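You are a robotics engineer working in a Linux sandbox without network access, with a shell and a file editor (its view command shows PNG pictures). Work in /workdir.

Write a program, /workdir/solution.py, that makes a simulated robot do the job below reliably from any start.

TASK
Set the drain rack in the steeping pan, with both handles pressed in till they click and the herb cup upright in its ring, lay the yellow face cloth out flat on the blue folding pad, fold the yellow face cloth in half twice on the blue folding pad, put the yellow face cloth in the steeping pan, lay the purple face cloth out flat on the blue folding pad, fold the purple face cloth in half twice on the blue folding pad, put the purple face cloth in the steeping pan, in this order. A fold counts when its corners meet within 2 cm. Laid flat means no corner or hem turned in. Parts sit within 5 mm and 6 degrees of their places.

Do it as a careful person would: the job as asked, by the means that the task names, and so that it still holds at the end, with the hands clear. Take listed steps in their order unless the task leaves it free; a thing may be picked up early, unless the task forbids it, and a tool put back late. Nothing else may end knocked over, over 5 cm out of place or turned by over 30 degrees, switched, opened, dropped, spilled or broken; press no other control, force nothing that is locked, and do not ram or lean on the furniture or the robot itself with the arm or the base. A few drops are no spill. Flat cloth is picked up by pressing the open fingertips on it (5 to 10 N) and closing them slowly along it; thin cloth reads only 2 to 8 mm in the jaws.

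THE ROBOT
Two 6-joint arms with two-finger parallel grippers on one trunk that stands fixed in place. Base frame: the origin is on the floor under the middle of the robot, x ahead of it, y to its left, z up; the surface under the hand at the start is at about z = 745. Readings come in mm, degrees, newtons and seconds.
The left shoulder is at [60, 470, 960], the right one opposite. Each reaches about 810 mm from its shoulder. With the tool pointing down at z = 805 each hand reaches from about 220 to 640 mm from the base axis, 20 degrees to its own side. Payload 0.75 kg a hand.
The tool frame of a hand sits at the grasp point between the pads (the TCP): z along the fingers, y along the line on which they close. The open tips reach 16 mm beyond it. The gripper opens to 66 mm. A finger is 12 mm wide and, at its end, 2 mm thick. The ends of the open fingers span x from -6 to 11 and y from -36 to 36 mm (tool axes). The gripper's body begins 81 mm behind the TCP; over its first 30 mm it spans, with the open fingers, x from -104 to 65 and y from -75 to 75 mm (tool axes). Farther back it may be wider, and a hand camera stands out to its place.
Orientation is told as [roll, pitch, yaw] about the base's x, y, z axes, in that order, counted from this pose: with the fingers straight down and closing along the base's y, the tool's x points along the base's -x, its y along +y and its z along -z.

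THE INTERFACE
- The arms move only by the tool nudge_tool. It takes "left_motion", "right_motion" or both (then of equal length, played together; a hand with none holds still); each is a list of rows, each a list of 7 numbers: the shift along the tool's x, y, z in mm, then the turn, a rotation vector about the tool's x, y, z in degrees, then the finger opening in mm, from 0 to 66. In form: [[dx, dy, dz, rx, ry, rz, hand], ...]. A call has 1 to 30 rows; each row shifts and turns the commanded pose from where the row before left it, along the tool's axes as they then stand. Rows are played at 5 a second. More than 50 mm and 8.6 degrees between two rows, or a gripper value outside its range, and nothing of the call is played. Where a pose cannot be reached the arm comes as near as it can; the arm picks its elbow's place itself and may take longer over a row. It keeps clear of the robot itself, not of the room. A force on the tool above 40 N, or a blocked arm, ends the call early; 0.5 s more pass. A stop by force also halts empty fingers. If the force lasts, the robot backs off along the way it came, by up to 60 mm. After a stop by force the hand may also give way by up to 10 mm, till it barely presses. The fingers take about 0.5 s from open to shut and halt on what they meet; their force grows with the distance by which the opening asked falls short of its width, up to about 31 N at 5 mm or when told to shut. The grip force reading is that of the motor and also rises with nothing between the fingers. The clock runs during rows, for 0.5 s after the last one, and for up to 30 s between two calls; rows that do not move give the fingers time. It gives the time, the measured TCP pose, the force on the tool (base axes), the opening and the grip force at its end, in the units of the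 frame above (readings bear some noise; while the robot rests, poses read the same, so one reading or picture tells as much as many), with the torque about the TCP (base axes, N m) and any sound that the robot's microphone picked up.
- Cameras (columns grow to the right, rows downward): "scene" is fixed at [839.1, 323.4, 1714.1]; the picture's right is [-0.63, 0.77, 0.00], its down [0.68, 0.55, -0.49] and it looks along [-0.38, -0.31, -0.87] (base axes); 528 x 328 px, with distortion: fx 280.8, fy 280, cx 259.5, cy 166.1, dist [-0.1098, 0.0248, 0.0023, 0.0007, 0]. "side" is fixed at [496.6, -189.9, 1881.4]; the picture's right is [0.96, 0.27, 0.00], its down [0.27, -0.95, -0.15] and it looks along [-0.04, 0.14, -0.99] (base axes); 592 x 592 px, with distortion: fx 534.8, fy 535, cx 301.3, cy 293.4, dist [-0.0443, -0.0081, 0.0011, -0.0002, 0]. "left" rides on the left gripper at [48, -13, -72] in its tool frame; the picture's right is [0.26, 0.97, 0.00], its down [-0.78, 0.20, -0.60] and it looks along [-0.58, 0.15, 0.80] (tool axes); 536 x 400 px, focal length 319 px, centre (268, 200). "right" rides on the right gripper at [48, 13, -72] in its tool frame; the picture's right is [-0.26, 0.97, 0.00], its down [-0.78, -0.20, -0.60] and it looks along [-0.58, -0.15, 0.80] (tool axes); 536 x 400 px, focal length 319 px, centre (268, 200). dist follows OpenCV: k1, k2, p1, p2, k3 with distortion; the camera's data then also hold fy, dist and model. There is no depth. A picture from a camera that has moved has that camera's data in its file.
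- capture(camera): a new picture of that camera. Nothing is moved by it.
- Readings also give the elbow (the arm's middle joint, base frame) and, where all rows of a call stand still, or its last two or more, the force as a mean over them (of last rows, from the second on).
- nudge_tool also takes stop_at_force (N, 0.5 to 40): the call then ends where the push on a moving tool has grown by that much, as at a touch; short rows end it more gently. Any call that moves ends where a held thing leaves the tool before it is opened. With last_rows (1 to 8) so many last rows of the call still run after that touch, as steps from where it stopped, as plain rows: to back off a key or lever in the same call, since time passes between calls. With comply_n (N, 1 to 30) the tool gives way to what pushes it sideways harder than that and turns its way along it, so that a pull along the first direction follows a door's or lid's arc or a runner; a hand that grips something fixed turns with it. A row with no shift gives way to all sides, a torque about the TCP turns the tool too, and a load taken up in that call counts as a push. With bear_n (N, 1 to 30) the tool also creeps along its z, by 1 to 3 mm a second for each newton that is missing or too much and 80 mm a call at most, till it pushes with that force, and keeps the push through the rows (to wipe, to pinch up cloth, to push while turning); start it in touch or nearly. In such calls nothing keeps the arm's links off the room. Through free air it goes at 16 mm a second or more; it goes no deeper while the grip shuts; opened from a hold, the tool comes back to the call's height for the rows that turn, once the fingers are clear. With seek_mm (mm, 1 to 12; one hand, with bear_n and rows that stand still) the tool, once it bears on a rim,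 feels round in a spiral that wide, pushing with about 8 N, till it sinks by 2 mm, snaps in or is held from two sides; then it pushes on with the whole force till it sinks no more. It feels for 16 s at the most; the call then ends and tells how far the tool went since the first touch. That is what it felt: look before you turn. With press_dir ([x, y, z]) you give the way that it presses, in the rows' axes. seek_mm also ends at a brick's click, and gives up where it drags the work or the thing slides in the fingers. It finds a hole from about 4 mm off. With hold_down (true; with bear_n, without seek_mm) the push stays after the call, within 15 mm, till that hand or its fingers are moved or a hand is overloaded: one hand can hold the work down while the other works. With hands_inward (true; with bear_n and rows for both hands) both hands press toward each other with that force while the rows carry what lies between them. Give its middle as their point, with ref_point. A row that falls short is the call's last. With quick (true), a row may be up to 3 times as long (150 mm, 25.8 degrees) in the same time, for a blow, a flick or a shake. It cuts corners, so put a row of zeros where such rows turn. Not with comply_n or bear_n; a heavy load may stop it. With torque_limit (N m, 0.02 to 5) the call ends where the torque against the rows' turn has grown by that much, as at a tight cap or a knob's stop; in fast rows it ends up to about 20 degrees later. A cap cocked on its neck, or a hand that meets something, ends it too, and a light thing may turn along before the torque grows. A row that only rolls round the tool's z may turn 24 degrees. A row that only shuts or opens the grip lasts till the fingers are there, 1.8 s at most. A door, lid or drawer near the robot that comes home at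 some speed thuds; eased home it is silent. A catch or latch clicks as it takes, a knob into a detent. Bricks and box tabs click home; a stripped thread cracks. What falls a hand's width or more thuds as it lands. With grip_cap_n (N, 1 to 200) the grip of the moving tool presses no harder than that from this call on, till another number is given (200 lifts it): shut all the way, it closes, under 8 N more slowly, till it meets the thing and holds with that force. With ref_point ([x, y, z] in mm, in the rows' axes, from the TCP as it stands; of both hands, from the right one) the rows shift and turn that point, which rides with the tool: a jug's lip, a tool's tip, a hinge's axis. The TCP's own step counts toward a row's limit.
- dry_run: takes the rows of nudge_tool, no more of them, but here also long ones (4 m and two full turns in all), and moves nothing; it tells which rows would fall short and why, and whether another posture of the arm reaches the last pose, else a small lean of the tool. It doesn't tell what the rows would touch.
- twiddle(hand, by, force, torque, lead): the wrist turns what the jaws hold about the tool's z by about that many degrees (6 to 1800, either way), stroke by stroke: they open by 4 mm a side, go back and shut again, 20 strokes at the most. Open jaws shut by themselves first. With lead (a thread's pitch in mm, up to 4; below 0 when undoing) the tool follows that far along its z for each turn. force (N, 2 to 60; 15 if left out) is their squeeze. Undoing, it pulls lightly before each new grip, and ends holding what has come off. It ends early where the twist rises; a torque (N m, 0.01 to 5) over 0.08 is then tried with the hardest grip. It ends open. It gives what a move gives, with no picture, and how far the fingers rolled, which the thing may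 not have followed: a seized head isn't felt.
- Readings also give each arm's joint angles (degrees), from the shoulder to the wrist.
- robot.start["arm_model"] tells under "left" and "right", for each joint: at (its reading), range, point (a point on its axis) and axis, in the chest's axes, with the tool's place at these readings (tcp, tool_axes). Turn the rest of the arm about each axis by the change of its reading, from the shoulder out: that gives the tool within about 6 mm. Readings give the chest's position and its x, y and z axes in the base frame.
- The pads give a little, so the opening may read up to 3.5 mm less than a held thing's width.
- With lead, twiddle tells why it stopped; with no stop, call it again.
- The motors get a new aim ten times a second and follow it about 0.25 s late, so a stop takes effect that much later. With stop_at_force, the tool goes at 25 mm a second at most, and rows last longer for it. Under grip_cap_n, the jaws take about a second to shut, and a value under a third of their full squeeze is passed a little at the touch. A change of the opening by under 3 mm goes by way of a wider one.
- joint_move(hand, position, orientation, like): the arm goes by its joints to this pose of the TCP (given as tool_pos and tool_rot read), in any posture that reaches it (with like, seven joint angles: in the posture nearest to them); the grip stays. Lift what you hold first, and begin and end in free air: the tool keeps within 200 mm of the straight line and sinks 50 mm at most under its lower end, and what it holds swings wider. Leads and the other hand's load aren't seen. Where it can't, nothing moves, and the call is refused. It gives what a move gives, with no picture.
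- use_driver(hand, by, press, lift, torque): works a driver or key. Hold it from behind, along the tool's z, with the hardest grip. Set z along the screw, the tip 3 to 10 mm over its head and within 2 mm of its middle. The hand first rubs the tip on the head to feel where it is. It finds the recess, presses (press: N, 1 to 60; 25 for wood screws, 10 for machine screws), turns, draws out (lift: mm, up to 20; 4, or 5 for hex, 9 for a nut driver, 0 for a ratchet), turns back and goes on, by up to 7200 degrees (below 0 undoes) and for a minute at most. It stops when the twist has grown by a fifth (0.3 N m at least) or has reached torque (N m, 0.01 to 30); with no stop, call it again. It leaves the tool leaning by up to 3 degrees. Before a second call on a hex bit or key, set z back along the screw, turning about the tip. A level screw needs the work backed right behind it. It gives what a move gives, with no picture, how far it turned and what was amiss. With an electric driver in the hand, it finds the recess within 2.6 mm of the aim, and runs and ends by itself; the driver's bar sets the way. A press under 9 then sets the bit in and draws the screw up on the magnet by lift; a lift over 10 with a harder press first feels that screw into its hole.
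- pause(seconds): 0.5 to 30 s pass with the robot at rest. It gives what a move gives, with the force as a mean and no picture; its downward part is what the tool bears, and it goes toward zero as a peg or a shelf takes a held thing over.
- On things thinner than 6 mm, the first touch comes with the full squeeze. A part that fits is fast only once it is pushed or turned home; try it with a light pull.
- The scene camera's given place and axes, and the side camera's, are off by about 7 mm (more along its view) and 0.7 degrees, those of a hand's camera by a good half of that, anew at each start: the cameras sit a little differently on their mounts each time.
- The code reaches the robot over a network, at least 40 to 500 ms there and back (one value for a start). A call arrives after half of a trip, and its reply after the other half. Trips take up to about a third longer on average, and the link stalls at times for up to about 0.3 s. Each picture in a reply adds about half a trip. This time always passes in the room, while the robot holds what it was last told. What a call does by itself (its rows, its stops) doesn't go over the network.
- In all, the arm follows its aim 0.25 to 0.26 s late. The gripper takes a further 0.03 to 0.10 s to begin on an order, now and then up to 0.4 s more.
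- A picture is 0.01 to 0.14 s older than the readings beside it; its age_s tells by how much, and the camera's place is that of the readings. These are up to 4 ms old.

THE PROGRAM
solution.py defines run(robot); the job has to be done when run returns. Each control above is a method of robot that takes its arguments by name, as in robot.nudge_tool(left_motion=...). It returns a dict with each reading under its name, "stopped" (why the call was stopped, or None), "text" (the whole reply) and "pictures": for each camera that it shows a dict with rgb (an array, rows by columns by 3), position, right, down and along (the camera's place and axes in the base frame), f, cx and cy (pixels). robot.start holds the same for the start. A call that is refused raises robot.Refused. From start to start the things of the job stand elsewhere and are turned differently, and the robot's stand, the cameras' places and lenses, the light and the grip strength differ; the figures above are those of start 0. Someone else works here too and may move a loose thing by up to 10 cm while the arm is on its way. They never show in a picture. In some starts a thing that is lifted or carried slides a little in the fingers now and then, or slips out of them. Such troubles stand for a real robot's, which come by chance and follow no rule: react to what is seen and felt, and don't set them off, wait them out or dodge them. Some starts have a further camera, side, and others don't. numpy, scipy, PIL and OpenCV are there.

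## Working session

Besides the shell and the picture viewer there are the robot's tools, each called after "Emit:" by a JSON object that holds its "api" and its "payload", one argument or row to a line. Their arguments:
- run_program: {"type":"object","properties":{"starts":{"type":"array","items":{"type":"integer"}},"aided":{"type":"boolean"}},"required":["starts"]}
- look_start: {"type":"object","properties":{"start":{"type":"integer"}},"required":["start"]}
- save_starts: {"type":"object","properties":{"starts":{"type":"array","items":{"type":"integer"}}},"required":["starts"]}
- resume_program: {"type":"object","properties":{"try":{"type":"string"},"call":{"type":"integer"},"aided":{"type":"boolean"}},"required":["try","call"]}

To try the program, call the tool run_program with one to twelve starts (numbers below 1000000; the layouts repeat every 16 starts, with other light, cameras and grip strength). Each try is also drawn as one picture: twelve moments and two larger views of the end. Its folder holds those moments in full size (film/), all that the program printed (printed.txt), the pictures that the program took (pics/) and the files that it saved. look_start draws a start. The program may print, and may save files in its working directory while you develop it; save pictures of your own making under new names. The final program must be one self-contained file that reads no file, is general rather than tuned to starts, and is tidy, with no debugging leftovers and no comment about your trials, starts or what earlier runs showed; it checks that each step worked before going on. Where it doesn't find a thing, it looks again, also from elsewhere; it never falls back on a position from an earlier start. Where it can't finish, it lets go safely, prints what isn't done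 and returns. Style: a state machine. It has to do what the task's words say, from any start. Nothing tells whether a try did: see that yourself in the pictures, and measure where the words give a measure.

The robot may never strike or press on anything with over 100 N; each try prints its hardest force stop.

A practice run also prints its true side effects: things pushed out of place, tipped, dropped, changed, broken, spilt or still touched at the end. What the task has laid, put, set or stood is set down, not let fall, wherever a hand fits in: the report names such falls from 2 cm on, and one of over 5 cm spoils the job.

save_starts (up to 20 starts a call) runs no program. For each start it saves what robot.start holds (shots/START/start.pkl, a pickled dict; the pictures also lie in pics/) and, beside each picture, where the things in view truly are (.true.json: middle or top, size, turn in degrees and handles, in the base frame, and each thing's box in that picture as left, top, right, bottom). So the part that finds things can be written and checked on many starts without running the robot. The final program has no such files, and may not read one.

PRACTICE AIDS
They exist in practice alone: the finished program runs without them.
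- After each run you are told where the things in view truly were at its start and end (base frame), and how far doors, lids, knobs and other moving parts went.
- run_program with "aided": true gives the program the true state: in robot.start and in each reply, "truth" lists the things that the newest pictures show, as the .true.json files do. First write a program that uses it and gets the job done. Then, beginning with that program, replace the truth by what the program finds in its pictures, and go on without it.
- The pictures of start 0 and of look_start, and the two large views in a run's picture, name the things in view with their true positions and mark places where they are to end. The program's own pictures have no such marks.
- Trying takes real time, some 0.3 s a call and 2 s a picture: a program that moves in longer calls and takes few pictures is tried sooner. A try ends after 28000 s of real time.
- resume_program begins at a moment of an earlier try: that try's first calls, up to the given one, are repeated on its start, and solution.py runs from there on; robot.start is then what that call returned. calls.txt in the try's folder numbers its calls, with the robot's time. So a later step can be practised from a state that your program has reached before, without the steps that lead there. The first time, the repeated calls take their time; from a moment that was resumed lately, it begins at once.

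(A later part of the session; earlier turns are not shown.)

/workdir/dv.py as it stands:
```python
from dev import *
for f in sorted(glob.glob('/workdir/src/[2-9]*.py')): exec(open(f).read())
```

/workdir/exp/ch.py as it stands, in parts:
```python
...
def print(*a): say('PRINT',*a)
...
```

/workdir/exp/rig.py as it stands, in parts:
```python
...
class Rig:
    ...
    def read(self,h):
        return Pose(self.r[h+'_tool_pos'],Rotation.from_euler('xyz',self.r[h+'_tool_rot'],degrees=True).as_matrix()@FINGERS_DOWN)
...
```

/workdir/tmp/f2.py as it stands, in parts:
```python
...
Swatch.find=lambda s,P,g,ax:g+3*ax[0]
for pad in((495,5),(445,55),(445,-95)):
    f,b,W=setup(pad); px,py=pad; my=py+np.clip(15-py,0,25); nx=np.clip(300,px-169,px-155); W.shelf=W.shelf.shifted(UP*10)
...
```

```bash
cd /workdir && grep -n -E "bite|HEMS_ONLY|take_corners|\.score" solution.py; cat > tmp/und.py <<'E'
import ast,builtins,dis,types
src=open('/workdir/solution.py').read()
g={}; exec(compile(src,'s','exec'),g)
def codes(c):
    yield c
    for k in c.co_consts:
        if isinstance(k,types.CodeType): yield from codes(k)
used=set()
for c in codes(compile(src,'s','exec')):
    for i in dis.get_instructions(c):
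        if i.opname=='LOAD_GLOBAL':
            used.add(i.argval)
            if i.argval not in g and not hasattr(builtins,i.argval): print('undefined',i.argval,c.co_name)
        if i.opname=='LOAD_NAME': used.add(i.argval)
print('unused globals',[k for k in g if k not in used and not k.startswith('__')])
t=ast.parse(src)
st=set();ld=set();defs=set()
for n in ast.walk(t):
    if isinstance(n,ast.Attribute): (st if isinstance(n.ctx,ast.Store) else ld).add(n.attr)
    if isinstance(n,ast.FunctionDef): defs.add(n.name)
selfl={n.attr for n in ast.walk(t) if isinstance(n,ast.Attribute) and isinstance(n.value,ast.Name) and n.value.id=='self' and isinstance(n.ctx,ast.Load)}
print('self attrs never set',selfl-st-defs)
print('attrs never read',st-ld)
print('defs never used',defs-ld-used-{n.id for n in ast.walk(t) if isinstance(n,ast.Name)})
E
./py tmp/und.py; grep -n "opening" fake.py | head
```

```text
unused globals ['run']
self attrs never set set()
attrs never read {'force'}
defs never used {'check_rack', '__matmul__', 'lay_out', 'check_fold', 'check_cloth'}
13:            r[h+'_tool_pos']=T.p.tolist(); r[h+'_tool_rot']=Rotation.from_matrix(T.R@FINGERS_DOWN).as_euler('xyz',degrees=True).tolist(); r[h+'_opening']=max(s.o[h],3.1); r[h+'_ft_force']=[0,0,0]; r[h+'_finger_force']=0
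24:            for hand in H: hand.opening=s.o[hand.side]
```

```bash
cd /workdir && sed -i '/self.force = vec/d' src/25_body.py && grep -n "\.force" src/[1-8]*.py; cp fake.py /tmp/fake_orig.py; for j in 6.0 9.0; do sed "s/max(s.o\[h\],3.1)/max(s.o[h],$j)/" /tmp/fake_orig.py > fake.py; sed 's/for pad in((495,5),(445,55),(445,-95))/for pad in((445,-95),)/' tmp/f2.py > tmp/f3.py; timeout 100 ./py tmp/f3.py 2>&1 | cut -c1-150; done; cp /tmp/fake_orig.py fake.py; cat src/[1-8]*.py > solution.py && ./py -m py_compile solution.py && ./py tmp/und.py
```

```text
(445, -95) fold1 1 2 28s {'gap': (69, 11), 'margin': (-8, 12), 'clear': (-5, 8)} None
(445, -95) gaps 1 0 4s {'gap': (78, 1), 'margin': (20, 1), 'clear': (77, 2)} [[16.0, -13.0], [16.0, -7.0]]
(445, -95) even 1 0 9s {'gap': (3, 2), 'margin': (20, 6), 'clear': (13, 6)} None
(445, -95) fold2 1 0 45s {'gap': (29, 1), 'margin': (4, 10), 'clear': (-7, 7)} None
(445, -95) gap2 1 0 3s {'gap': (69, 2), 'margin': (37, 1), 'clear': (99, 1)} 39.0
SETBACK the pinch did not take the layers well
(445, -95) stow 1 0 14s {'gap': (69, 1), 'margin': (6, 6), 'clear': (1, 6)} None
SETBACK the pinch did not take the layers well
(445, -95) stow 1 0 14s {'gap': (117, 1), 'margin': (5, 6), 'clear': (-2, 7)} None
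(445, -95) pan 3 0 0s {'gap': (299, 1), 'margin': (12, 1), 'clear': (33, 1)} 1.0
(445, -95) fold1 1 2 30s {'gap': (69, 12), 'margin': (-8, 13), 'clear': (-5, 8)} None
(445, -95) gaps 1 0 4s {'gap': (78, 1), 'margin': (20, 1), 'clear': (77, 2)} [[16.0, -13.0], [16.0, -7.0]]
(445, -95) even 1 0 9s {'gap': (3, 2), 'margin': (20, 6), 'clear': (13, 6)} None
SETBACK the pinch did not take the layers well
(445, -95) fold2 1 0 16s {'gap': (29, 1), 'margin': (5, 6), 'clear': (-7, 7)} None
(445, -95) gap2 1 0 3s {'gap': (-66, 2), 'margin': (-3, 2), 'clear': (34, 1)} inf
(445, -95) stow 1 0 35s {'gap': (-51, 1), 'margin': (-3, 13), 'clear': (-6, 7)} None
(445, -95) stow 1 0 35s {'gap': (88, 2), 'margin': (-3, 13), 'clear': (-2, 6)} None
(445, -95) pan 3 0 0s {'gap': (612, 1), 'margin': (15, 1), 'clear': (51, 1)} 1.0
unused globals ['run']
self attrs never set set()
attrs never read set()
defs never used {'__matmul__', 'check_fold', 'lay_out', 'check_rack', 'check_cloth'}
```

```bash
cd /workdir && cp -r src src_038 && cp solution.py solution_038.py
```

```text
(no output)
```

Emit:
{"api": "run_program", "payload": {
  "starts": [156,157,158,159,160,161,162,163,164,165,166,167]
}}

```text
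start 156: the program ran to its end; ended at 1452 s after 794 calls; force stops 7, the hardest at 47 N; side effects: none; picture: runs/038_start156/film.png
truly, at the start (base frame, mm): drain rack middle [432.0, 72.0, 765.0], turned 105.0 degrees; herb cup middle [296.0, -360.0, 774.0], turned -133.0 degrees; lifting handle middle [407.0, -106.0, 782.0], turned -128.0 degrees; lifting handle middle [312.0, -290.0, 778.0], turned -147.0 degrees; face cloth middle [351.0, 424.0, 768.0], its own corners [[304.0, 478.0, 748.0], [333.0, 374.0, 748.0], [439.0, 377.0, 748.0], [343.0, 536.0, 756.0]], 26% lying open; blue folding pad top [445.0, 55.0, 749.0], turned 90.0 degrees; pan top [495.0, -280.0, 749.0], turned -90.0 degrees; face cloth middle [590.0, 448.0, 765.0], its own corners [[619.0, 444.0, 748.0], [532.0, 375.0, 750.0], [705.0, 493.0, 748.0], [597.0, 592.0, 748.0]], 34% lying open; steeping pan middle [495.0, -280.0, 770.0], turned -90.0 degrees
truly, at the end (base frame, mm): drain rack middle [497.0, -279.0, 765.0], turned 90.0 degrees; herb cup middle [613.0, -212.0, 787.0], turned -73.0 degrees; lifting handle middle [377.0, -279.0, 797.0], turned -126.0 degrees; lifting handle middle [617.0, -278.0, 797.0], turned -143.0 degrees; face cloth middle [491.0, -267.0, 770.0], its own corners [[441.0, -195.0, 761.0], [432.0, -199.0, 765.0], [427.0, -196.0, 770.0], [453.0, -182.0, 781.0]], 29% lying open; blue folding pad top [445.0, 55.0, 749.0], turned 90.0 degrees; pan top [496.0, -280.0, 749.0], turned 90.0 degrees; face cloth middle [487.0, -279.0, 797.0], its own corners [[441.0, -200.0, 795.0], [448.0, -197.0, 806.0], [448.0, -203.0, 784.0], [434.0, -205.0, 785.0]], 23% lying open; steeping pan middle [496.0, -280.0, 770.0], turned -90.0 degrees
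The yellow cloth is opened again: the corners of the second fold do not meet
LAY_OUT: the yellow cloth stayed on a fingertip
LAY_OUT: the cloth slipped out of the fingers
FOLD_TWICE: the pinch did not take the layers well
The yellow cloth is folded twice, with its corners within 18 mm
The purple cloth is opened again: the first fold failed
LAY_OUT: the cloth slipped out of the fingers
FOLD_TWICE: the pinch did not take the layers well
The purple cloth is folded twice, with its corners within 14 mm

start 157: the program ran to its end; ended at 1188 s after 674 calls; force stops 2, the hardest at 43 N; side effects: none; picture: runs/038_start157/film.png
truly, at the start (base frame, mm): drain rack middle [499.0, -21.0, 765.0], turned -58.0 degrees; herb cup middle [297.0, -490.0, 774.0], turned -50.0 degrees; lifting handle middle [291.0, -430.0, 778.0], turned 173.0 degrees; lifting handle middle [296.0, -230.0, 782.0], turned -176.0 degrees; face cloth middle [368.0, 309.0, 769.0], its own corners [[355.0, 379.0, 748.0], [298.0, 300.0, 754.0], [441.0, 213.0, 748.0], [344.0, 397.0, 769.0]], 24% lying open; blue folding pad top [445.0, -45.0, 749.0], turned 90.0 degrees; pan top [495.0, -380.0, 749.0], turned -90.0 degrees; face cloth middle [620.0, 349.0, 767.0], its own corners [[650.0, 351.0, 748.0], [591.0, 257.0, 755.0], [615.0, 442.0, 778.0], [594.0, 486.0, 752.0]], 27% lying open; steeping pan middle [495.0, -380.0, 770.0], turned -90.0 degrees
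truly, at the end (base frame, mm): drain rack middle [499.0, -379.0, 765.0], turned -90.0 degrees; herb cup middle [383.0, -444.0, 787.0], turned -51.0 degrees; lifting handle middle [619.0, -379.0, 797.0], turned 122.0 degrees; lifting handle middle [379.0, -379.0, 797.0], turned 155.0 degrees; face cloth middle [495.0, -378.0, 769.0], its own corners [[437.0, -309.0, 761.0], [428.0, -310.0, 767.0], [422.0, -318.0, 770.0], [439.0, -316.0, 778.0]], 28% lying open; blue folding pad top [445.0, -45.0, 749.0], turned 90.0 degrees; face cloth middle [491.0, -373.0, 796.0], its own corners [[438.0, -300.0, 786.0], [444.0, -299.0, 782.0], [442.0, -304.0, 801.0], [431.0, -305.0, 787.0]], 24% lying open; steeping pan middle [498.0, -380.0, 770.0], turned -90.0 degrees
FOLD_TWICE: the pinch did not take the layers well
The yellow cloth is opened again: the corners of the second fold do not meet
The yellow cloth is folded twice, with its corners within 16 mm
FOLD_TWICE: the pinch did not take the layers well
The purple cloth is folded twice, with its corners within 12 mm

start 158: the program ran to its end; ended at 996 s after 568 calls; force stops 1, the hardest at 40 N; side effects: none; picture: runs/038_start158/film.png
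truly, at the start (base frame, mm): drain rack middle [467.0, 56.0, 765.0], turned -46.0 degrees; herb cup middle [336.0, -340.0, 774.0], turned 66.0 degrees; lifting handle middle [316.0, -203.0, 778.0], turned -58.0 degrees; lifting handle middle [407.0, -177.0, 782.0], turned -11.0 degrees; face cloth middle [425.0, 333.0, 768.0], its own corners [[389.0, 389.0, 748.0], [379.0, 283.0, 748.0], [521.0, 293.0, 748.0], [357.0, 394.0, 748.0]], 26% lying open; blue folding pad top [495.0, 5.0, 749.0], turned 90.0 degrees; pan top [545.0, -330.0, 749.0], turned -90.0 degrees; face cloth middle [635.0, 369.0, 766.0], its own corners [[656.0, 364.0, 748.0], [571.0, 307.0, 758.0], [752.0, 406.0, 748.0], [654.0, 513.0, 751.0]], 35% lying open; steeping pan middle [545.0, -330.0, 770.0], turned -90.0 degrees
truly, at the end (base frame, mm): drain rack middle [547.0, -328.0, 765.0], turned -90.0 degrees; herb cup middle [432.0, -394.0, 787.0], turned 102.0 degrees; lifting handle middle [667.0, -328.0, 797.0], turned -61.0 degrees; lifting handle middle [427.0, -328.0, 797.0], turned -81.0 degrees; face cloth middle [541.0, -321.0, 770.0], its own corners [[495.0, -247.0, 777.0], [487.0, -255.0, 761.0], [482.0, -253.0, 766.0], [481.0, -241.0, 767.0]], 28% lying open; blue folding pad top [495.0, 5.0, 749.0], turned 90.0 degrees; pan top [546.0, -330.0, 749.0], turned -90.0 degrees; face cloth middle [504.0, -350.0, 799.0], its own corners [[502.0, -253.0, 786.0], [415.0, -355.0, 809.0], [487.0, -252.0, 793.0], [501.0, -253.0, 794.0]], 24% lying open; steeping pan middle [546.0, -330.0, 770.0], turned -90.0 degrees
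FOLD_TWICE: the pinch did not take the layers well
FOLD_TWICE: the pinch did not take the layers well
The yellow cloth is folded twice, with its corners within 12 mm
The purple cloth is opened again: the corners of the second fold do not meet
FOLD_TWICE: the pinch did not take the layers well
The purple cloth is folded twice, with its corners within 14 mm
Not done: standing the herb cup in its ring

start 159: the program ran to its end; ended at 1164 s after 658 calls; force stops 2, the hardest at 46 N; side effects: none; picture: runs/038_start159/film.png
truly, at the start (base frame, mm): drain rack middle [424.0, 49.0, 765.0], turned 173.0 degrees; herb cup middle [308.0, -393.0, 774.0], turned 81.0 degrees; lifting handle middle [412.0, -147.0, 782.0], turned 129.0 degrees; lifting handle middle [300.0, -280.0, 778.0], turned -45.0 degrees; face cloth middle [418.0, 383.0, 771.0], its own corners [[401.0, 454.0, 748.0], [348.0, 374.0, 750.0], [488.0, 285.0, 748.0], [409.0, 471.0, 791.0]], 24% lying open; blue folding pad top [495.0, 5.0, 749.0], turned 90.0 degrees; pan top [545.0, -330.0, 749.0], turned -90.0 degrees; face cloth middle [651.0, 405.0, 766.0], its own corners [[685.0, 407.0, 748.0], [617.0, 325.0, 749.0], [639.0, 499.0, 776.0], [647.0, 545.0, 751.0]], 26% lying open; steeping pan middle [545.0, -330.0, 770.0], turned -90.0 degrees
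truly, at the end (base frame, mm): drain rack middle [547.0, -328.0, 765.0], turned 90.0 degrees; herb cup middle [664.0, -263.0, 787.0], turned 82.0 degrees; lifting handle middle [427.0, -328.0, 797.0], turned 54.0 degrees; lifting handle middle [667.0, -328.0, 797.0], turned -31.0 degrees; face cloth middle [546.0, -325.0, 770.0], its own corners [[488.0, -257.0, 779.0], [491.0, -256.0, 762.0], [482.0, -254.0, 767.0], [479.0, -257.0, 772.0]], 27% lying open; blue folding pad top [495.0, 5.0, 749.0], turned 90.0 degrees; pan top [546.0, -330.0, 749.0], turned 90.0 degrees; face cloth middle [540.0, -326.0, 798.0], its own corners [[485.0, -258.0, 808.0], [493.0, -259.0, 785.0], [491.0, -256.0, 790.0], [480.0, -257.0, 789.0]], 24% lying open; steeping pan middle [546.0, -330.0, 770.0], turned -90.0 degrees
LAY_OUT: the cloth slipped out of the fingers
FOLD_TWICE: the pinch did not take the layers well
The yellow cloth is opened again: the corners of the second fold do not meet
LAY_OUT: the cloth slipped out of the fingers
The yellow cloth is folded twice, with its corners within 15 mm
The purple cloth is folded twice, with its corners within 17 mm

start 160: the program ran to its end; ended at 775 s after 403 calls; force stops 0; side effects: none; picture: runs/038_start160/film.png
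truly, at the start (base frame, mm): drain rack middle [526.0, 46.0, 765.0], turned -60.0 degrees; herb cup middle [312.0, -481.0, 774.0], turned 107.0 degrees; lifting handle middle [356.0, -207.0, 778.0], turned 152.0 degrees; lifting handle middle [312.0, -378.0, 778.0], turned 94.0 degrees; face cloth middle [409.0, 358.0, 769.0], its own corners [[385.0, 430.0, 748.0], [337.0, 343.0, 749.0], [484.0, 290.0, 748.0], [389.0, 449.0, 789.0]], 25% lying open; blue folding pad top [495.0, 5.0, 749.0], turned 90.0 degrees; pan top [545.0, -330.0, 749.0], turned -90.0 degrees; face cloth middle [676.0, 386.0, 767.0], its own corners [[699.0, 387.0, 748.0], [670.0, 304.0, 784.0], [753.0, 467.0, 748.0], [652.0, 498.0, 748.0]], 33% lying open; steeping pan middle [545.0, -330.0, 770.0], turned -90.0 degrees
truly, at the end (base frame, mm): drain rack middle [549.0, -330.0, 765.0], turned -90.0 degrees; herb cup middle [433.0, -397.0, 787.0], turned 100.0 degrees; lifting handle middle [429.0, -330.0, 797.0], turned 162.0 degrees; lifting handle middle [669.0, -330.0, 797.0], turned 47.0 degrees; face cloth middle [550.0, -329.0, 769.0], its own corners [[481.0, -265.0, 766.0], [480.0, -269.0, 761.0], [492.0, -268.0, 778.0], [475.0, -270.0, 768.0]], 27% lying open; blue folding pad top [495.0, 5.0, 749.0], turned 90.0 degrees; pan top [547.0, -330.0, 749.0], turned -90.0 degrees; face cloth middle [539.0, -327.0, 795.0], its own corners [[495.0, -256.0, 778.0], [503.0, -247.0, 792.0], [482.0, -253.0, 788.0], [492.0, -255.0, 783.0]], 26% lying open; steeping pan middle [547.0, -330.0, 770.0], turned -90.0 degrees
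The yellow cloth is folded twice, with its corners within 14 mm
The purple cloth is folded twice, with its corners within 13 mm

start 161: the program ran to its end; ended at 771 s after 469 calls; force stops 4, the hardest at 54 N; side effects: none; picture: runs/038_start161/film.png
truly, at the start (base frame, mm): drain rack middle [525.0, -59.0, 765.0], turned 135.0 degrees; herb cup middle [299.0, -431.0, 774.0], turned -85.0 degrees; lifting handle middle [352.0, -553.0, 778.0], turned 76.0 degrees; lifting handle middle [313.0, -21.0, 782.0], turned -112.0 degrees; face cloth middle [333.0, 266.0, 768.0], its own corners [[323.0, 336.0, 748.0], [282.0, 244.0, 748.0], [408.0, 188.0, 748.0], [339.0, 369.0, 763.0]], 25% lying open; blue folding pad top [445.0, -45.0, 749.0], turned 90.0 degrees; pan top [495.0, -380.0, 749.0], turned -90.0 degrees; face cloth middle [550.0, 310.0, 767.0], its own corners [[584.0, 310.0, 749.0], [512.0, 231.0, 748.0], [556.0, 407.0, 777.0], [545.0, 449.0, 751.0]], 26% lying open; steeping pan middle [495.0, -380.0, 770.0], turned -90.0 degrees
truly, at the end (base frame, mm): drain rack middle [498.0, -379.0, 765.0], turned 90.0 degrees; herb cup middle [614.0, -313.0, 787.0], turned -97.0 degrees; lifting handle middle [618.0, -379.0, 797.0], turned 122.0 degrees; lifting handle middle [378.0, -380.0, 797.0], turned -178.0 degrees; face cloth middle [492.0, -379.0, 769.0], its own corners [[448.0, -306.0, 778.0], [429.0, -311.0, 761.0], [435.0, -309.0, 767.0], [429.0, -304.0, 771.0]], 27% lying open; blue folding pad top [445.0, -45.0, 749.0], turned 90.0 degrees; pan top [496.0, -380.0, 749.0], turned 90.0 degrees; face cloth middle [493.0, -379.0, 794.0], its own corners [[437.0, -307.0, 788.0], [443.0, -306.0, 783.0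], [441.0, -310.0, 802.0], [424.0, -315.0, 789.0]], 26% lying open; steeping pan middle [496.0, -380.0, 770.0], turned -90.0 degrees
FOLD_TWICE: the pinch did not take the layers well
The yellow cloth is folded twice, with its corners within 17 mm
FOLD_TWICE: the pinch did not take the layers well
The purple cloth is folded twice, with its corners within 18 mm

start 162: the program ran to its end; ended at 106 s after 67 calls; force stops 0; side effects: none; picture: runs/038_start162/film.png
truly, at the start (base frame, mm): drain rack middle [459.0, 98.0, 765.0], turned -29.0 degrees; herb cup middle [327.0, -447.0, 774.0], turned -171.0 degrees; lifting handle middle [333.0, -128.0, 782.0], turned 121.0 degrees; lifting handle middle [465.0, -129.0, 782.0], turned 109.0 degrees; face cloth middle [320.0, 406.0, 769.0], its own corners [[282.0, 462.0, 748.0], [261.0, 360.0, 752.0], [402.0, 369.0, 748.0], [250.0, 465.0, 748.0]], 25% lying open; blue folding pad top [445.0, 55.0, 749.0], turned 90.0 degrees; pan top [495.0, -280.0, 749.0], turned -90.0 degrees; face cloth middle [539.0, 433.0, 767.0], its own corners [[571.0, 428.0, 748.0], [490.0, 358.0, 750.0], [550.0, 529.0, 776.0], [559.0, 572.0, 751.0]], 26% lying open; steeping pan middle [495.0, -280.0, 770.0], turned -90.0 degrees
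truly, at the end (base frame, mm): drain rack middle [459.0, 98.0, 765.0], turned -29.0 degrees; herb cup middle [327.0, -447.0, 774.0], turned -171.0 degrees; lifting handle middle [333.0, -128.0, 782.0], turned 121.0 degrees; lifting handle middle [465.0, -129.0, 782.0], turned 109.0 degrees; face cloth middle [320.0, 406.0, 769.0], its own corners [[282.0, 462.0, 748.0], [261.0, 360.0, 752.0], [402.0, 369.0, 748.0], [250.0, 465.0, 748.0]], 25% lying open; blue folding pad top [445.0, 55.0, 749.0], turned 90.0 degrees; pan top [495.0, -280.0, 749.0], turned -90.0 degrees; face cloth middle [539.0, 433.0, 767.0], its own corners [[571.0, 428.0, 748.0], [490.0, 358.0, 750.0], [550.0, 529.0, 776.0], [559.0, 572.0, 751.0]], 26% lying open; steeping pan middle [495.0, -280.0, 770.0], turned -90.0 degrees
CALIBRATE: the rack was not seen from enough sides
CALIBRATE: the rack was not seen from enough sides
CALIBRATE: the rack was not seen from enough sides
CALIBRATE: the rack was not seen from enough sides
Not done: pressing in both handles
Not done: setting the rack in the pan
Not done: standing the herb cup in its ring
Not done: folding the yellow cloth and putting it in the pan
Not done: folding the purple cloth and putting it in the pan

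start 163: the program ran to its end; ended at 739 s after 427 calls; force stops 0; side effects: none; picture: runs/038_start163/film.png
truly, at the start (base frame, mm): drain rack middle [528.0, -43.0, 765.0], turned 170.0 degrees; herb cup middle [307.0, -530.0, 774.0], turned -162.0 degrees; lifting handle middle [338.0, -245.0, 782.0], turned 118.0 degrees; lifting handle middle [365.0, -58.0, 782.0], turned 112.0 degrees; face cloth middle [376.0, 252.0, 770.0], its own corners [[358.0, 321.0, 748.0], [312.0, 230.0, 750.0], [460.0, 172.0, 748.0], [334.0, 346.0, 763.0]], 23% lying open; blue folding pad top [445.0, -95.0, 749.0], turned 90.0 degrees; pan top [495.0, -430.0, 749.0], turned -90.0 degrees; face cloth middle [582.0, 292.0, 768.0], its own corners [[616.0, 292.0, 748.0], [555.0, 207.0, 751.0], [561.0, 385.0, 776.0], [568.0, 432.0, 752.0]], 25% lying open; steeping pan middle [495.0, -430.0, 770.0], turned -90.0 degrees
truly, at the end (base frame, mm): drain rack middle [498.0, -428.0, 765.0], turned 90.0 degrees; herb cup middle [614.0, -361.0, 787.0], turned 153.0 degrees; lifting handle middle [618.0, -428.0, 797.0], turned 84.0 degrees; lifting handle middle [378.0, -428.0, 797.0], turned 12.0 degrees; face cloth middle [491.0, -419.0, 770.0], its own corners [[425.0, -354.0, 771.0], [428.0, -354.0, 766.0], [435.0, -351.0, 761.0], [434.0, -347.0, 779.0]], 27% lying open; blue folding pad top [445.0, -95.0, 749.0], turned 90.0 degrees; pan top [496.0, -430.0, 749.0], turned 90.0 degrees; face cloth middle [493.0, -425.0, 796.0], its own corners [[450.0, -346.0, 799.0], [448.0, -351.0, 785.0], [443.0, -353.0, 789.0], [430.0, -360.0, 790.0]], 25% lying open; steeping pan middle [496.0, -430.0, 770.0], turned -90.0 degrees
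The yellow cloth is folded twice, with its corners within 12 mm
FOLD_TWICE: the pinch did not take the layers well
The purple cloth is folded twice, with its corners within 16 mm

start 164: the program ran to its end; ended at 2302 s after 1030 calls; force stops 7, the hardest at 40 N; side effects: none; picture: runs/038_start164/film.png
truly, at the start (base frame, mm): drain rack middle [541.0, 38.0, 763.0], turned 91.0 degrees; herb cup middle [281.0, -345.0, 774.0], turned 6.0 degrees; lifting handle middle [325.0, -45.0, 782.0], turned 17.0 degrees; lifting handle middle [394.0, -106.0, 782.0], turned 43.0 degrees; face cloth middle [352.0, 362.0, 770.0], its own corners [[312.0, 420.0, 748.0], [305.0, 315.0, 748.0], [450.0, 307.0, 748.0], [314.0, 449.0, 779.0]], 27% lying open; blue folding pad top [445.0, 55.0, 749.0], turned 90.0 degrees; pan top [495.0, -280.0, 749.0], turned -90.0 degrees; face cloth middle [589.0, 467.0, 766.0], its own corners [[614.0, 469.0, 748.0], [577.0, 385.0, 783.0], [679.0, 531.0, 748.0], [572.0, 582.0, 748.0]], 33% lying open; steeping pan middle [495.0, -280.0, 770.0], turned -90.0 degrees
truly, at the end (base frame, mm): drain rack middle [499.0, -280.0, 765.0], turned 90.0 degrees; herb cup middle [615.0, -214.0, 787.0], turned -15.0 degrees; lifting handle middle [619.0, -280.0, 797.0], turned -23.0 degrees; lifting handle middle [379.0, -279.0, 797.0], turned 49.0 degrees; face cloth middle [491.0, -275.0, 769.0], its own corners [[445.0, -197.0, 777.0], [430.0, -206.0, 771.0], [432.0, -202.0, 766.0], [436.0, -199.0, 761.0]], 27% lying open; blue folding pad top [445.0, 55.0, 749.0], turned 90.0 degrees; pan top [498.0, -279.0, 749.0], turned 90.0 degrees; face cloth middle [496.0, -272.0, 795.0], its own corners [[431.0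, -209.0, 789.0], [424.0, -212.0, 794.0], [446.0, -201.0, 793.0], [435.0, -209.0, 784.0]], 26% lying open; steeping pan middle [498.0, -279.0, 770.0], turned -90.0 degrees
The yellow cloth is opened again: the corners of the second fold do not meet
FOLD_TWICE: the pinch did not take the layers well
The yellow cloth is opened again: the corners of the second fold do not meet
FOLD_TWICE: the pinch did not take the layers well
The yellow cloth is opened again: the first fold failed
FOLD_TWICE: the pinch did not take the layers well
The yellow cloth is folded twice, with its corners within 14 mm
FOLD_TWICE: the pinch did not take the layers well
The purple cloth is folded twice, with its corners within 17 mm

start 165: the program ran to its end; ended at 578 s after 308 calls; force stops 3, the hardest at 40 N; side effects: yellow cloth is still touched; picture: runs/038_start165/film.png
truly, at the start (base frame, mm): drain rack middle [495.0, -19.0, 765.0], turned -170.0 degrees; herb cup middle [335.0, -359.0, 774.0], turned 25.0 degrees; lifting handle middle [437.0, -506.0, 778.0], turned -41.0 degrees; lifting handle middle [319.0, -211.0, 778.0], turned 40.0 degrees; face cloth middle [377.0, 390.0, 770.0], its own corners [[334.0, 445.0, 748.0], [365.0, 339.0, 748.0], [476.0, 351.0, 751.0], [317.0, 459.0, 752.0]], 26% lying open; blue folding pad top [495.0, 5.0, 749.0], turned 90.0 degrees; pan top [545.0, -330.0, 749.0], turned -90.0 degrees; face cloth middle [692.0, 393.0, 765.0], its own corners [[720.0, 381.0, 748.0], [682.0, 298.0, 784.0], [776.0, 480.0, 748.0], [682.0, 503.0, 748.0]], 34% lying open; steeping pan middle [545.0, -330.0, 770.0], turned -90.0 degrees
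truly, at the end (base frame, mm): drain rack middle [548.0, -328.0, 765.0], turned 90.0 degrees; herb cup middle [664.0, -263.0, 787.0], turned 21.0 degrees; lifting handle middle [668.0, -329.0, 797.0], turned -53.0 degrees; lifting handle middle [428.0, -328.0, 797.0], turned -68.0 degrees; face cloth middle [305.0, 352.0, 866.0], its own corners [[260.0, 335.0, 764.0], [333.0, 294.0, 748.0], [364.0, 361.0, 849.0], [305.0, 392.0, 993.0]], 15% lying open; blue folding pad top [495.0, 5.0, 749.0], turned 90.0 degrees; pan top [546.0, -330.0, 749.0], turned 90.0 degrees; face cloth middle [692.0, 393.0, 765.0], its own corners [[720.0, 381.0, 748.0], [682.0, 298.0, 784.0], [776.0, 480.0, 748.0], [682.0, 503.0, 748.0]], 34% lying open; steeping pan middle [546.0, -330.0, 770.0], turned -90.0 degrees
FOLD_TWICE: the pinch did not take the layers well
CHECK_FOLD: the yellow cloth stayed on a fingertip
CHECK_FOLD: the yellow cloth stayed on a fingertip
CHECK_FOLD: the yellow cloth does not come off a fingertip
Not done: folding the yellow cloth and putting it in the pan
Not done: folding the purple cloth and putting it in the pan

start 166: the program ran to its end; ended at 770 s after 403 calls; force stops 0; side effects: none; picture: runs/038_start166/film.png
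truly, at the start (base frame, mm): drain rack middle [514.0, 58.0, 765.0], turned 53.0 degrees; herb cup middle [340.0, -361.0, 774.0], turned -153.0 degrees; lifting handle middle [316.0, -169.0, 782.0], turned 50.0 degrees; lifting handle middle [431.0, -162.0, 782.0], turned 131.0 degrees; face cloth middle [421.0, 380.0, 768.0], its own corners [[400.0, 448.0, 748.0], [368.0, 348.0, 748.0], [508.0, 316.0, 748.0], [401.0, 476.0, 766.0]], 26% lying open; blue folding pad top [495.0, 5.0, 749.0], turned 90.0 degrees; pan top [545.0, -330.0, 749.0], turned -90.0 degrees; face cloth middle [614.0, 414.0, 764.0], its own corners [[645.0, 408.0, 748.0], [569.0, 334.0, 748.0], [660.0, 512.0, 771.0], [641.0, 532.0, 748.0]], 27% lying open; steeping pan middle [545.0, -330.0, 770.0], turned -90.0 degrees
truly, at the end (base frame, mm): drain rack middle [550.0, -331.0, 765.0], turned 90.0 degrees; herb cup middle [666.0, -265.0, 787.0], turned -144.0 degrees; lifting handle middle [670.0, -331.0, 797.0], turned -17.0 degrees; lifting handle middle [430.0, -332.0, 797.0], turned 157.0 degrees; face cloth middle [540.0, -329.0, 769.0], its own corners [[489.0, -256.0, 761.0], [480.0, -258.0, 764.0], [478.0, -257.0, 770.0], [499.0, -251.0, 774.0]], 27% lying open; blue folding pad top [495.0, 5.0, 749.0], turned 90.0 degrees; pan top [548.0, -330.0, 749.0], turned 90.0 degrees; face cloth middle [538.0, -331.0, 795.0], its own corners [[483.0, -259.0, 790.0], [487.0, -256.0, 783.0], [492.0, -252.0, 804.0], [476.0, -263.0, 792.0]], 25% lying open; steeping pan middle [548.0, -330.0, 770.0], turned -90.0 degrees
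FIT_CUP: the herb cup was moved
The yellow cloth is folded twice, with its corners within 14 mm
The purple cloth is folded twice, with its corners within 13 mm

start 167: the program ran to its end; ended at 1660 s after 852 calls; force stops 1, the hardest at 40 N; side effects: none; picture: runs/038_start167/film.png
truly, at the start (base frame, mm): drain rack middle [542.0, 1.0, 765.0], turned -56.0 degrees; herb cup middle [356.0, -447.0, 774.0], turned 145.0 degrees; lifting handle middle [340.0, -242.0, 781.0], turned -90.0 degrees; lifting handle middle [300.0, -358.0, 778.0], turned -45.0 degrees; face cloth middle [395.0, 323.0, 771.0], its own corners [[347.0, 375.0, 748.0], [371.0, 263.0, 748.0], [494.0, 292.0, 750.0], [338.0, 397.0, 757.0]], 25% lying open; blue folding pad top [495.0, 5.0, 749.0], turned 90.0 degrees; pan top [545.0, -330.0, 749.0], turned -90.0 degrees; face cloth middle [654.0, 362.0, 767.0], its own corners [[685.0, 355.0, 748.0], [606.0, 286.0, 748.0], [660.0, 458.0, 774.0], [672.0, 504.0, 748.0]], 26% lying open; steeping pan middle [545.0, -330.0, 770.0], turned -90.0 degrees
truly, at the end (base frame, mm): drain rack middle [548.0, -329.0, 765.0], turned -90.0 degrees; herb cup middle [433.0, -394.0, 787.0], turned 153.0 degrees; lifting handle middle [428.0, -329.0, 797.0], turned -117.0 degrees; lifting handle middle [668.0, -328.0, 797.0], turned -89.0 degrees; face cloth middle [540.0, -326.0, 769.0], its own corners [[474.0, -258.0, 767.0], [469.0, -265.0, 772.0], [485.0, -258.0, 779.0], [479.0, -257.0, 761.0]], 26% lying open; blue folding pad top [495.0, 5.0, 749.0], turned 90.0 degrees; pan top [546.0, -330.0, 749.0], turned -90.0 degrees; face cloth middle [539.0, -325.0, 796.0], its own corners [[490.0, -248.0,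 786.0], [498.0, -242.0, 783.0], [494.0, -265.0, 784.0], [487.0, -255.0, 786.0]], 25% lying open; steeping pan middle [546.0, -330.0, 770.0], turned -90.0 degrees
FIT_CUP: the herb cup was moved
FOLD_TWICE: the pinch did not take the layers well
The yellow cloth is opened again: the corners of the second fold do not meet
The yellow cloth is folded twice, with its corners within 13 mm
The purple cloth is opened again: the corners of the second fold do not meet
FOLD_TWICE: the pinch did not take the layers well
The purple cloth is opened again: the corners of the second fold do not meet
The purple cloth is folded twice, with its corners within 10 mm
```

```bash
cd /workdir && for s in 156 157 158 159 160 161 162 163 164 165 166 167; do echo $s $(stat -c %y runs/038_start$s/film.png | cut -c12-19) $(ls runs/038_start$s/pics | wc -l); done; ls runs/038_start162 runs/038_start162/pics | head -60
```

```text
156 00:00:00 412
157 00:00:00 358
158 00:00:00 332
159 00:00:00 342
160 00:00:00 236
161 00:00:00 278
162 00:00:00 64
163 00:00:00 254
164 00:00:00 568
165 00:00:00 176
166 00:00:00 258
167 00:00:00 486
runs/038_start162:
calls.txt
film
film.png
pics
printed.txt
solution.py

runs/038_start162/pics:
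000_left.json
000_left.png
000_right.json
000_right.png
000_scene.json
000_scene.png
000_side.json
000_side.png
003_scene.json
003_scene.png
005_right.json
005_right.png
008_right.json
008_right.png
010_right.json
010_right.png
013_right.json
013_right.png
015_right.json
015_right.png
018_right.json
018_right.png
023_scene.json
023_scene.png
025_right.json
025_right.png
028_right.json
028_right.png
030_right.json
030_right.png
033_right.json
033_right.png
035_right.json
035_right.png
038_right.json
038_right.png
043_scene.json
043_scene.png
045_right.json
045_right.png
048_right.json
048_right.png
050_right.json
050_right.png
053_right.json
053_right.png
055_right.json
055_right.png
058_right.json
058_right.png
063_scene.json
```

```bash
cd /workdir && cat src/30_rack_vision.py src/40_calib.py
```

```text
# ---------------------------------------------------------------- seeing the rack

RACK_HALF = vec(105.0, 145.0)
PLATE_Z = 10.0
HOLE_COUNT = (14, 13)
HOLE_PITCH = vec(13.54, 13.83)
SOCKETS = (vec(0.0, -120.0, 32.0), vec(0.0, 120.0, 32.0))
RING = vec(66.0, -116.0, 22.0)


def sample(image, pixels):
    """Interpolated image values at pixel positions; NaN outside the image."""
    pixels = np.asarray(pixels, np.float32)
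    flat = pixels.reshape(-1, 2)
    count = len(flat)
    flat = np.resize(flat, (count // 1024 * 1024 + 1024, 2)).reshape(-1, 1024, 2)
    values = cv2.remap(np.asarray(image, np.float32), flat, None, cv2.INTER_LINEAR, borderValue=(np.nan,) * 4)
    return values.reshape((-1,) + image.shape[2:])[:count].reshape(pixels.shape[:-1] + image.shape[2:])


def dark_dots(picture):
    """Centres of the small dark spots on bright ground, and that ground's brightness."""
    grey = picture.rgb[..., :2].mean(2).astype(np.float32)
    ground = cv2.morphologyEx(cv2.GaussianBlur(grey, (0, 0), 0.8), cv2.MORPH_CLOSE,
                              cv2.getStructuringElement(cv2.MORPH_ELLIPSE, (25, 25)))
    depth = 1 - grey / np.maximum(ground, 1)
    count, labels, stats, _ = cv2.connectedComponentsWithStats(((depth > 0.3) & (ground > 70)).astype(np.uint8))
    keep = [i for i in range(1, count)
            if 4 <= stats[i, 4] <= 500 and stats[i, 4] > 0.42 * stats[i, 2] * stats[i, 3]]
    if not keep:
        return np.zeros((0, 2)), grey
    centres = ndimage.center_of_mass(np.clip(depth - 0.25, 0, 0.25), labels, keep)
    return np.array(centres)[:, ::-1], grey


def grow_lattice(flat):
    """Whole-number grid places for those points of a plane that lie on the rack's hole grid."""
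    pitch = HOLE_PITCH.mean()
    gaps = np.linalg.norm(flat[:, None] - flat[None], axis=2)
    near = (gaps > 0.6 * pitch) & (gaps < 1.3 * pitch)
    best = (np.zeros(0, int), np.zeros((0, 2)))
    for seed in np.argsort(-(gaps < 2.4 * pitch).sum(1) * (near.sum(1) >= 4))[:40:5]:
        if seed in best[0]:
            continue
        steps = flat[np.argsort(gaps[seed])[1:7]] - flat[seed]
        across = [s for s in steps[1:] if abs(unit(s) @ unit(steps[0])) < 0.5]
        if not across:
            continue
        a, b = steps[0], across[0]
        b = b if a[0] * b[1] - a[1] * b[0] > 0 else -b
        places = (flat - flat[seed]) @ np.linalg.inv(np.array([a, b]))
        for span in (1.5, 2.5, 4.5, 7.5, 14, 14):
            whole = np.round(places)
            fits = (np.abs(places - whole).max(1) < (0.25 if span < 3 else 0.12)) & (np.abs(whole).max(1) < span)
            mapping = cv2.findHomography(flat[fits], whole[fits])[0] if fits.sum() >= 6 else None
            if mapping is None:
                break
            places = cv2.perspectiveTransform(flat[None], mapping)[0]
        else:
            fits &= (np.abs(whole[:, None] - whole[None, fits]).max(2) == 1).sum(1) >= 3
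            if fits.sum() > len(best[0]):
                best = (np.flatnonzero(fits), whole[fits])
    return best


def hole_points(places):
    xy = (places - (np.array(HOLE_COUNT) - 1) / 2) * HOLE_PITCH
    return np.column_stack([xy, np.full(len(xy), PLATE_Z)])


def circle(centre, radius, count=24):
    angles = np.linspace(0, 2 * np.pi, count, endpoint=False)
    return centre + radius * np.column_stack([np.cos(angles), np.sin(angles), np.zeros(count)])


def rectangle(half, z=0.0, step=10.0, corner=0.0):
    """Points along a rectangle's sides, and their outward normals."""
    points, normals = [], []
    for axis in (0, 1):
        along = np.arange(0.5 * step, half[1 - axis] - corner, step)
        for side in (-1, 1):
            for t in np.concatenate([-along[::-1], along]):
                points.append(vec(side * half[0], t, z) if axis == 0 else vec(t, side * half[1], z))
                normals.append(side * np.eye(3)[axis])
    return np.array(points), np.array(normals)


def locate_rack(picture, height, expected=None, trust=5.0):
    """The pose of the rack, standing at about this height, from its holes; None if too few are seen.

    Where only some holes show, several poses fit them; one near the expected pose gets a start of trust.
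    """
    dots, grey = dark_dots(picture)
    if len(dots) < 25:
        return None
    flat = picture.at_height(dots, height + PLATE_Z)[:, :2]
    chosen, places = grow_lattice(flat)
    lined_up = ((places[:, None] == places[None]).sum(1) >= 2).all(1)
    dots, places = dots[chosen[lined_up]], places[lined_up]
    if len(dots) < 25:
        return None
    grey = np.where(picture.rgb.max(2) < 45, np.nan, cv2.GaussianBlur(grey, (0, 0), 0.7))
    rim, outward = rectangle(RACK_HALF, PLATE_Z, corner=12)
    ring_of_places = np.array([(i, j) for i in range(-1, HOLE_COUNT[0] + 1) for j in range(-1, HOLE_COUNT[1] + 1)])
    is_hole = ((ring_of_places >= 0) & (ring_of_places < HOLE_COUNT)).all(1)
    cells = hole_points(ring_of_places)
    ranked = []
    for quarter in range(2):
        turned = places @ np.linalg.matrix_power(np.array([[0, 1], [-1, 0]]), quarter)
        turned = turned - turned.min(0)
        slack = (np.array(HOLE_COUNT) - 1 - turned.max(0)).astype(int)
        if (slack < 0).any():
            continue
        _, r, t = cv2.solvePnP(hole_points(turned), dots, picture.K, picture.dist, flags=cv2.SOLVEPNP_SQPNP)
        r, t = cv2.solvePnPRefineLM(hole_points(turned), dots, picture.K, picture.dist, r, t)
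        base = picture.pose @ Pose(t.ravel(), cv2.Rodrigues(r)[0])
        white = np.nanmedian(sample(grey, picture.project(base.apply(hole_points(turned + 0.5)))))
        for i in range(slack[0] + 1):
            for j in range(slack[1] + 1):
                pose = base @ Pose(-np.append(vec(i, j) * HOLE_PITCH, 0), np.eye(3))

                def shade(points):
                    return sample(grey, picture.project(pose.apply(points))) / white

                holed = np.clip(shade(cells + vec(4.5, 4.5, 0)) - shade(cells), 0, 0.4) - 0.2
                inner, outer = shade(rim - 3 * outward), shade(rim + 4 * outward)
                score = np.nansum(np.where(is_hole, holed, -holed - 0.2)) * 2
                score += np.nansum(np.clip(inner - outer, -0.3, 0.3)) + np.nansum(np.minimum(inner - 0.6, 0))
                if expected is not None:
                    score += trust * math.exp(-(racks_apart(pose, expected).min() / 8) ** 2)
                ranked.append((score, len(ranked), pose))
    return max(ranked)[2] if ranked else None


HALF_TURN = Pose(np.zeros(3), turn(180 * UP))


def turned_like(rack, other):
    """Of the two poses that the rack's holes allow, the one nearer to another."""
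    return rack if rack.R[:, 0] @ other.R[:, 0] > 0 else rack @ HALF_TURN


def racks_apart(rack, other):
    """How far each socket lies from its place in another pose of the rack, seen from above."""
    return np.linalg.norm((turned_like(rack, other).apply(SOCKETS) - other.apply(SOCKETS))[:, :2], axis=1)


def ring_relief(picture, rack):
    """How much shading there is where the rack would have its ring; NaN if that place is hidden."""
    grey = picture.rgb[..., :2].mean(2)
    spots = np.vstack([circle(RING - UP * drop, radius) for radius in (12, 16, 20) for drop in (0, 6)])
    shades = sample(grey, picture.project(rack.apply(spots)))
    if np.isnan(shades).any() or shades.min() < 45:
        return np.nan
    return float(shades.std() / shades.mean())


# ---------------------------------------------------------------- calibration

CALIBRATION_VIEWS = ((380, 10, 0, 0), (230, 0, 0, -65), (390, 45, 60, 0), (390, 15, 60, 60), (390, 45, -35, 60), (300, 42, -65, 30))


def fingertip_pixels(hand, pictures):
    """Where the two open fingertips end in a hand's pictures, or None without a bright ground behind them."""
    bright = np.max([picture.rgb[..., :2].mean(2) for picture in pictures], 0).astype(np.float32)
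    tips = []
    for side in (-1, 1):
        u, v = pictures[0].project(FINGER_TIP * (1, side, 1), hand.mount).round().astype(int)
        crop = cv2.resize(bright[v - 45:v + 45, u - 45:u + 45], None, fx=4, fy=4)
        low, high = np.percentile(crop, [8, 90])
        if high < 1.6 * low:
            return None
        rows, columns = np.nonzero(largest(crop < low + 0.3 * (high - low)))
        lead = -0.45 * side * columns - 0.9 * rows
        foremost = lead > lead.max() - 1.5
        tips.append((vec(columns[foremost].mean(), rows[foremost].mean()) + 0.5) / 4 + (u - 45.5, v - 45.5))
    return np.array(tips)


def fit_arms(hands, sights, tips):
    """Both arms' errors that best explain the sights, and the misfit that is left.

    A sight is (hand, picture, rack as seen from the camera, number of the rack's place).
    """
    size = len(ERROR_SPREAD)
    guesses = {}
    for _, picture, seen, place in sights:
        guess = picture.pose @ seen
        guesses.setdefault(place, Pose(vec(*guess.p[:2], PAD_Z), turn(UP * bearing(guess.R[:, 0]))))
    both_tips = FINGER_TIP * np.array([[1, -1, 1], [1, 1, 1]])
    known = {}

    def racks_seen(hand, errors):
        key = (hand.side, errors.tobytes())
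        if key not in known:
            mount = true_mount(hand.mount, errors)
            known[key] = {index: true_tool(hand.shoulder, picture.reading, errors) @ mount @ seen
                          for index, (who, picture, seen, _) in enumerate(sights) if who is hand}
        return known[key]

    def misfits(x):
        errors = dict(zip(hands, x[:2 * size].reshape(2, size)))
        changes = x[2 * size:].reshape(-1, 6)
        racks = {place: guess @ Pose(change[:3], turn(change[3:])) for (place, guess), change in zip(guesses.items(), changes)}
        found = [racks_seen(hand, errors[hand])[index] for index, (hand, *_) in enumerate(sights)]
        wanted = [racks[sight[3]] for sight in sights]
        parts = [np.array([a.p - b.p for a, b in zip(found, wanted)]) / 0.4,
                 rotvec(np.array([a.R @ b.R.T for a, b in zip(found, wanted)])) / 0.1,
                 changes / vec(200, 200, 1.0, 0.5, 0.5, 30)]
        parts += [(sights[0][1].project(both_tips, true_mount(hand.mount, errors[hand])) - pixels) / 1.5
                  for hand, pixels in tips.items()]
        parts += [errors[hand] / ERROR_SPREAD for hand in hands]
        return np.concatenate([part.ravel() for part in parts])

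    start = np.zeros(2 * size + 6 * len(guesses))
    fit = least_squares(misfits, start, method="lm", max_nfev=6 * (len(start) + 1), ftol=1e-3)
    misses = np.linalg.norm(fit.fun[:6 * len(sights)].reshape(2, -1, 3), axis=(0, 2))
    return 2 * fit.cost, dict(zip(hands, fit.x[:2 * size].reshape(2, size))), misses


def calibrate(hands, sights):
    """Set the arms' errors from sights of the rack, which may have been moved once; False if they don't agree."""
    tips = {hand: fingertip_pixels(hand, [picture for who, picture, _ in sights if who is hand]) for hand in hands}
    tips = {hand: pixels for hand, pixels in tips.items() if pixels is not None}
    best = fit_arms(hands, [sight + (0,) for sight in sights], tips)
    if best[0] > 250:
        worst = int(np.argmax(best[2]))
        trials = [[sight + (0,) for index, sight in enumerate(sights) if index != worst]]
        trials += [[sight + (index >= moved,) for index, sight in enumerate(sights)] for moved in range(1, len(sights))]
        for trial in trials:
            best = min(best, fit_arms(hands, trial, tips), key=lambda fit: fit[0])
            if best[0] < 150:
                break
    if best[0] > 600:
        return False
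    for hand in hands:
        hand.errors = best[1][hand]
    for hand, picture, _ in sights:
        picture.tool = true_tool(hand.shoulder, picture.reading, hand.errors)
        picture.pose = picture.tool @ true_mount(hand.mount, hand.errors)
    return True


def parked(hand):
    """A pose high at the hand's own side, clear of the pad and of the cameras' views."""
    point = vec(300, hand.sign * 330, 1060)
    return Pose(point, hand.aim(point, 15))


def gather_sights(body, hand, rack):
    """Look at the rack from several sides; gives the sights and the rack's last pose."""
    sights = []
    for distance, lean, toward, twist in CALIBRATION_VIEWS:
        target = vec(*rack.p[:2], PAD_Z + PLATE_Z)
        body.go(hand, hand.viewpoint(target, distance, lean, -hand.sign * toward, -hand.sign * twist), speed=200, spin=36)
        picture = body.look(hand)
        seen = locate_rack(picture, PAD_Z)
        if seen is not None:
            rack = turned_like(seen, rack)
            sights.append((hand, picture, picture.pose.inverse() @ rack))
    return sights, rack
```

```bash
cd /workdir && cat > tmp/m.py <<'E'
import sys,cv2,numpy as np,glob
out,cols,scale=sys.argv[1],int(sys.argv[2]),float(sys.argv[3])
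ims=[]
for f in sys.argv[4:]:
    im=cv2.imread(f); im=cv2.resize(im,(int(536*scale),int(400*scale)),interpolation=cv2.INTER_AREA)
    cv2.putText(im,f.split('/')[-1][:-4],(4,16),0,0.5,(0,0,255),1); ims.append(im)
while len(ims)%cols: ims.append(ims[0]*0)
cv2.imwrite(out,np.vstack([np.hstack(ims[i:i+cols]) for i in range(0,len(ims),cols)]))
E
P=runs/038_start162/pics; ./py tmp/m.py tmp/a162.png 3 1 $P/005_right.png $P/008_right.png $P/010_right.png $P/013_right.png $P/015_right.png $P/018_right.png
ls runs/038_start158/pics/*.png | tail -14 | xargs -n1 basename | tr '\n' ' '; echo; ./py tmp/m.py tmp/a158.png 4 0.75 $(ls runs/038_start158/pics/*.png | tail -12); tail -32 runs/038_start158/calls.txt | cut -c1-200; ls runs/038_start165/pics/*.png | tail -26 | xargs -n1 basename | tr '\n' ' '
```

```text
571_right.png 582_right.png 584_right.png 586_right.png 590_left.png 591_right.png 593_right.png 607_right.png 609_right.png 611_right.png 616_right.png 618_right.png 620_right.png 622_right.png 
537 936.7 s capture
538 941.1 s nudge_tool
539 942.5 s nudge_tool
540 943.5 s nudge_tool
541 944.4 s nudge_tool
542 954.0 s nudge_tool
543 955.5 s nudge_tool
544 957.5 s nudge_tool
545 964.1 s nudge_tool
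546 965.8 s nudge_tool
547 969.4 s nudge_tool
548 972.0 s nudge_tool
549 973.9 s nudge_tool
550 974.0 s capture
551 976.3 s nudge_tool
552 976.4 s capture
553 978.4 s nudge_tool
554 978.5 s capture
555 980.9 s nudge_tool
556 981.7 s joint_move
557 982.6 s joint_move
558 984.2 s nudge_tool
559 984.3 s capture
560 986.6 s nudge_tool
561 986.7 s capture
562 988.8 s nudge_tool
563 989.0 s capture
564 991.0 s nudge_tool
565 991.2 s capture
566 994.0 s nudge_tool
567 994.8 s joint_move
568 995.7 s joint_move
238_left.png 239_right.png 241_left.png 242_right.png 255_left.png 256_right.png 258_left.png 259_right.png 270_left.png 271_right.png 273_left.png 274_right.png 285_right.png 295_right.png 298_right.png 300_right.png 302_right.png 306_left.png 307_right.png 309_left.png 328_left.png 329_right.png 331_left.png 346_left.png 347_right.png 349_left.png 
```

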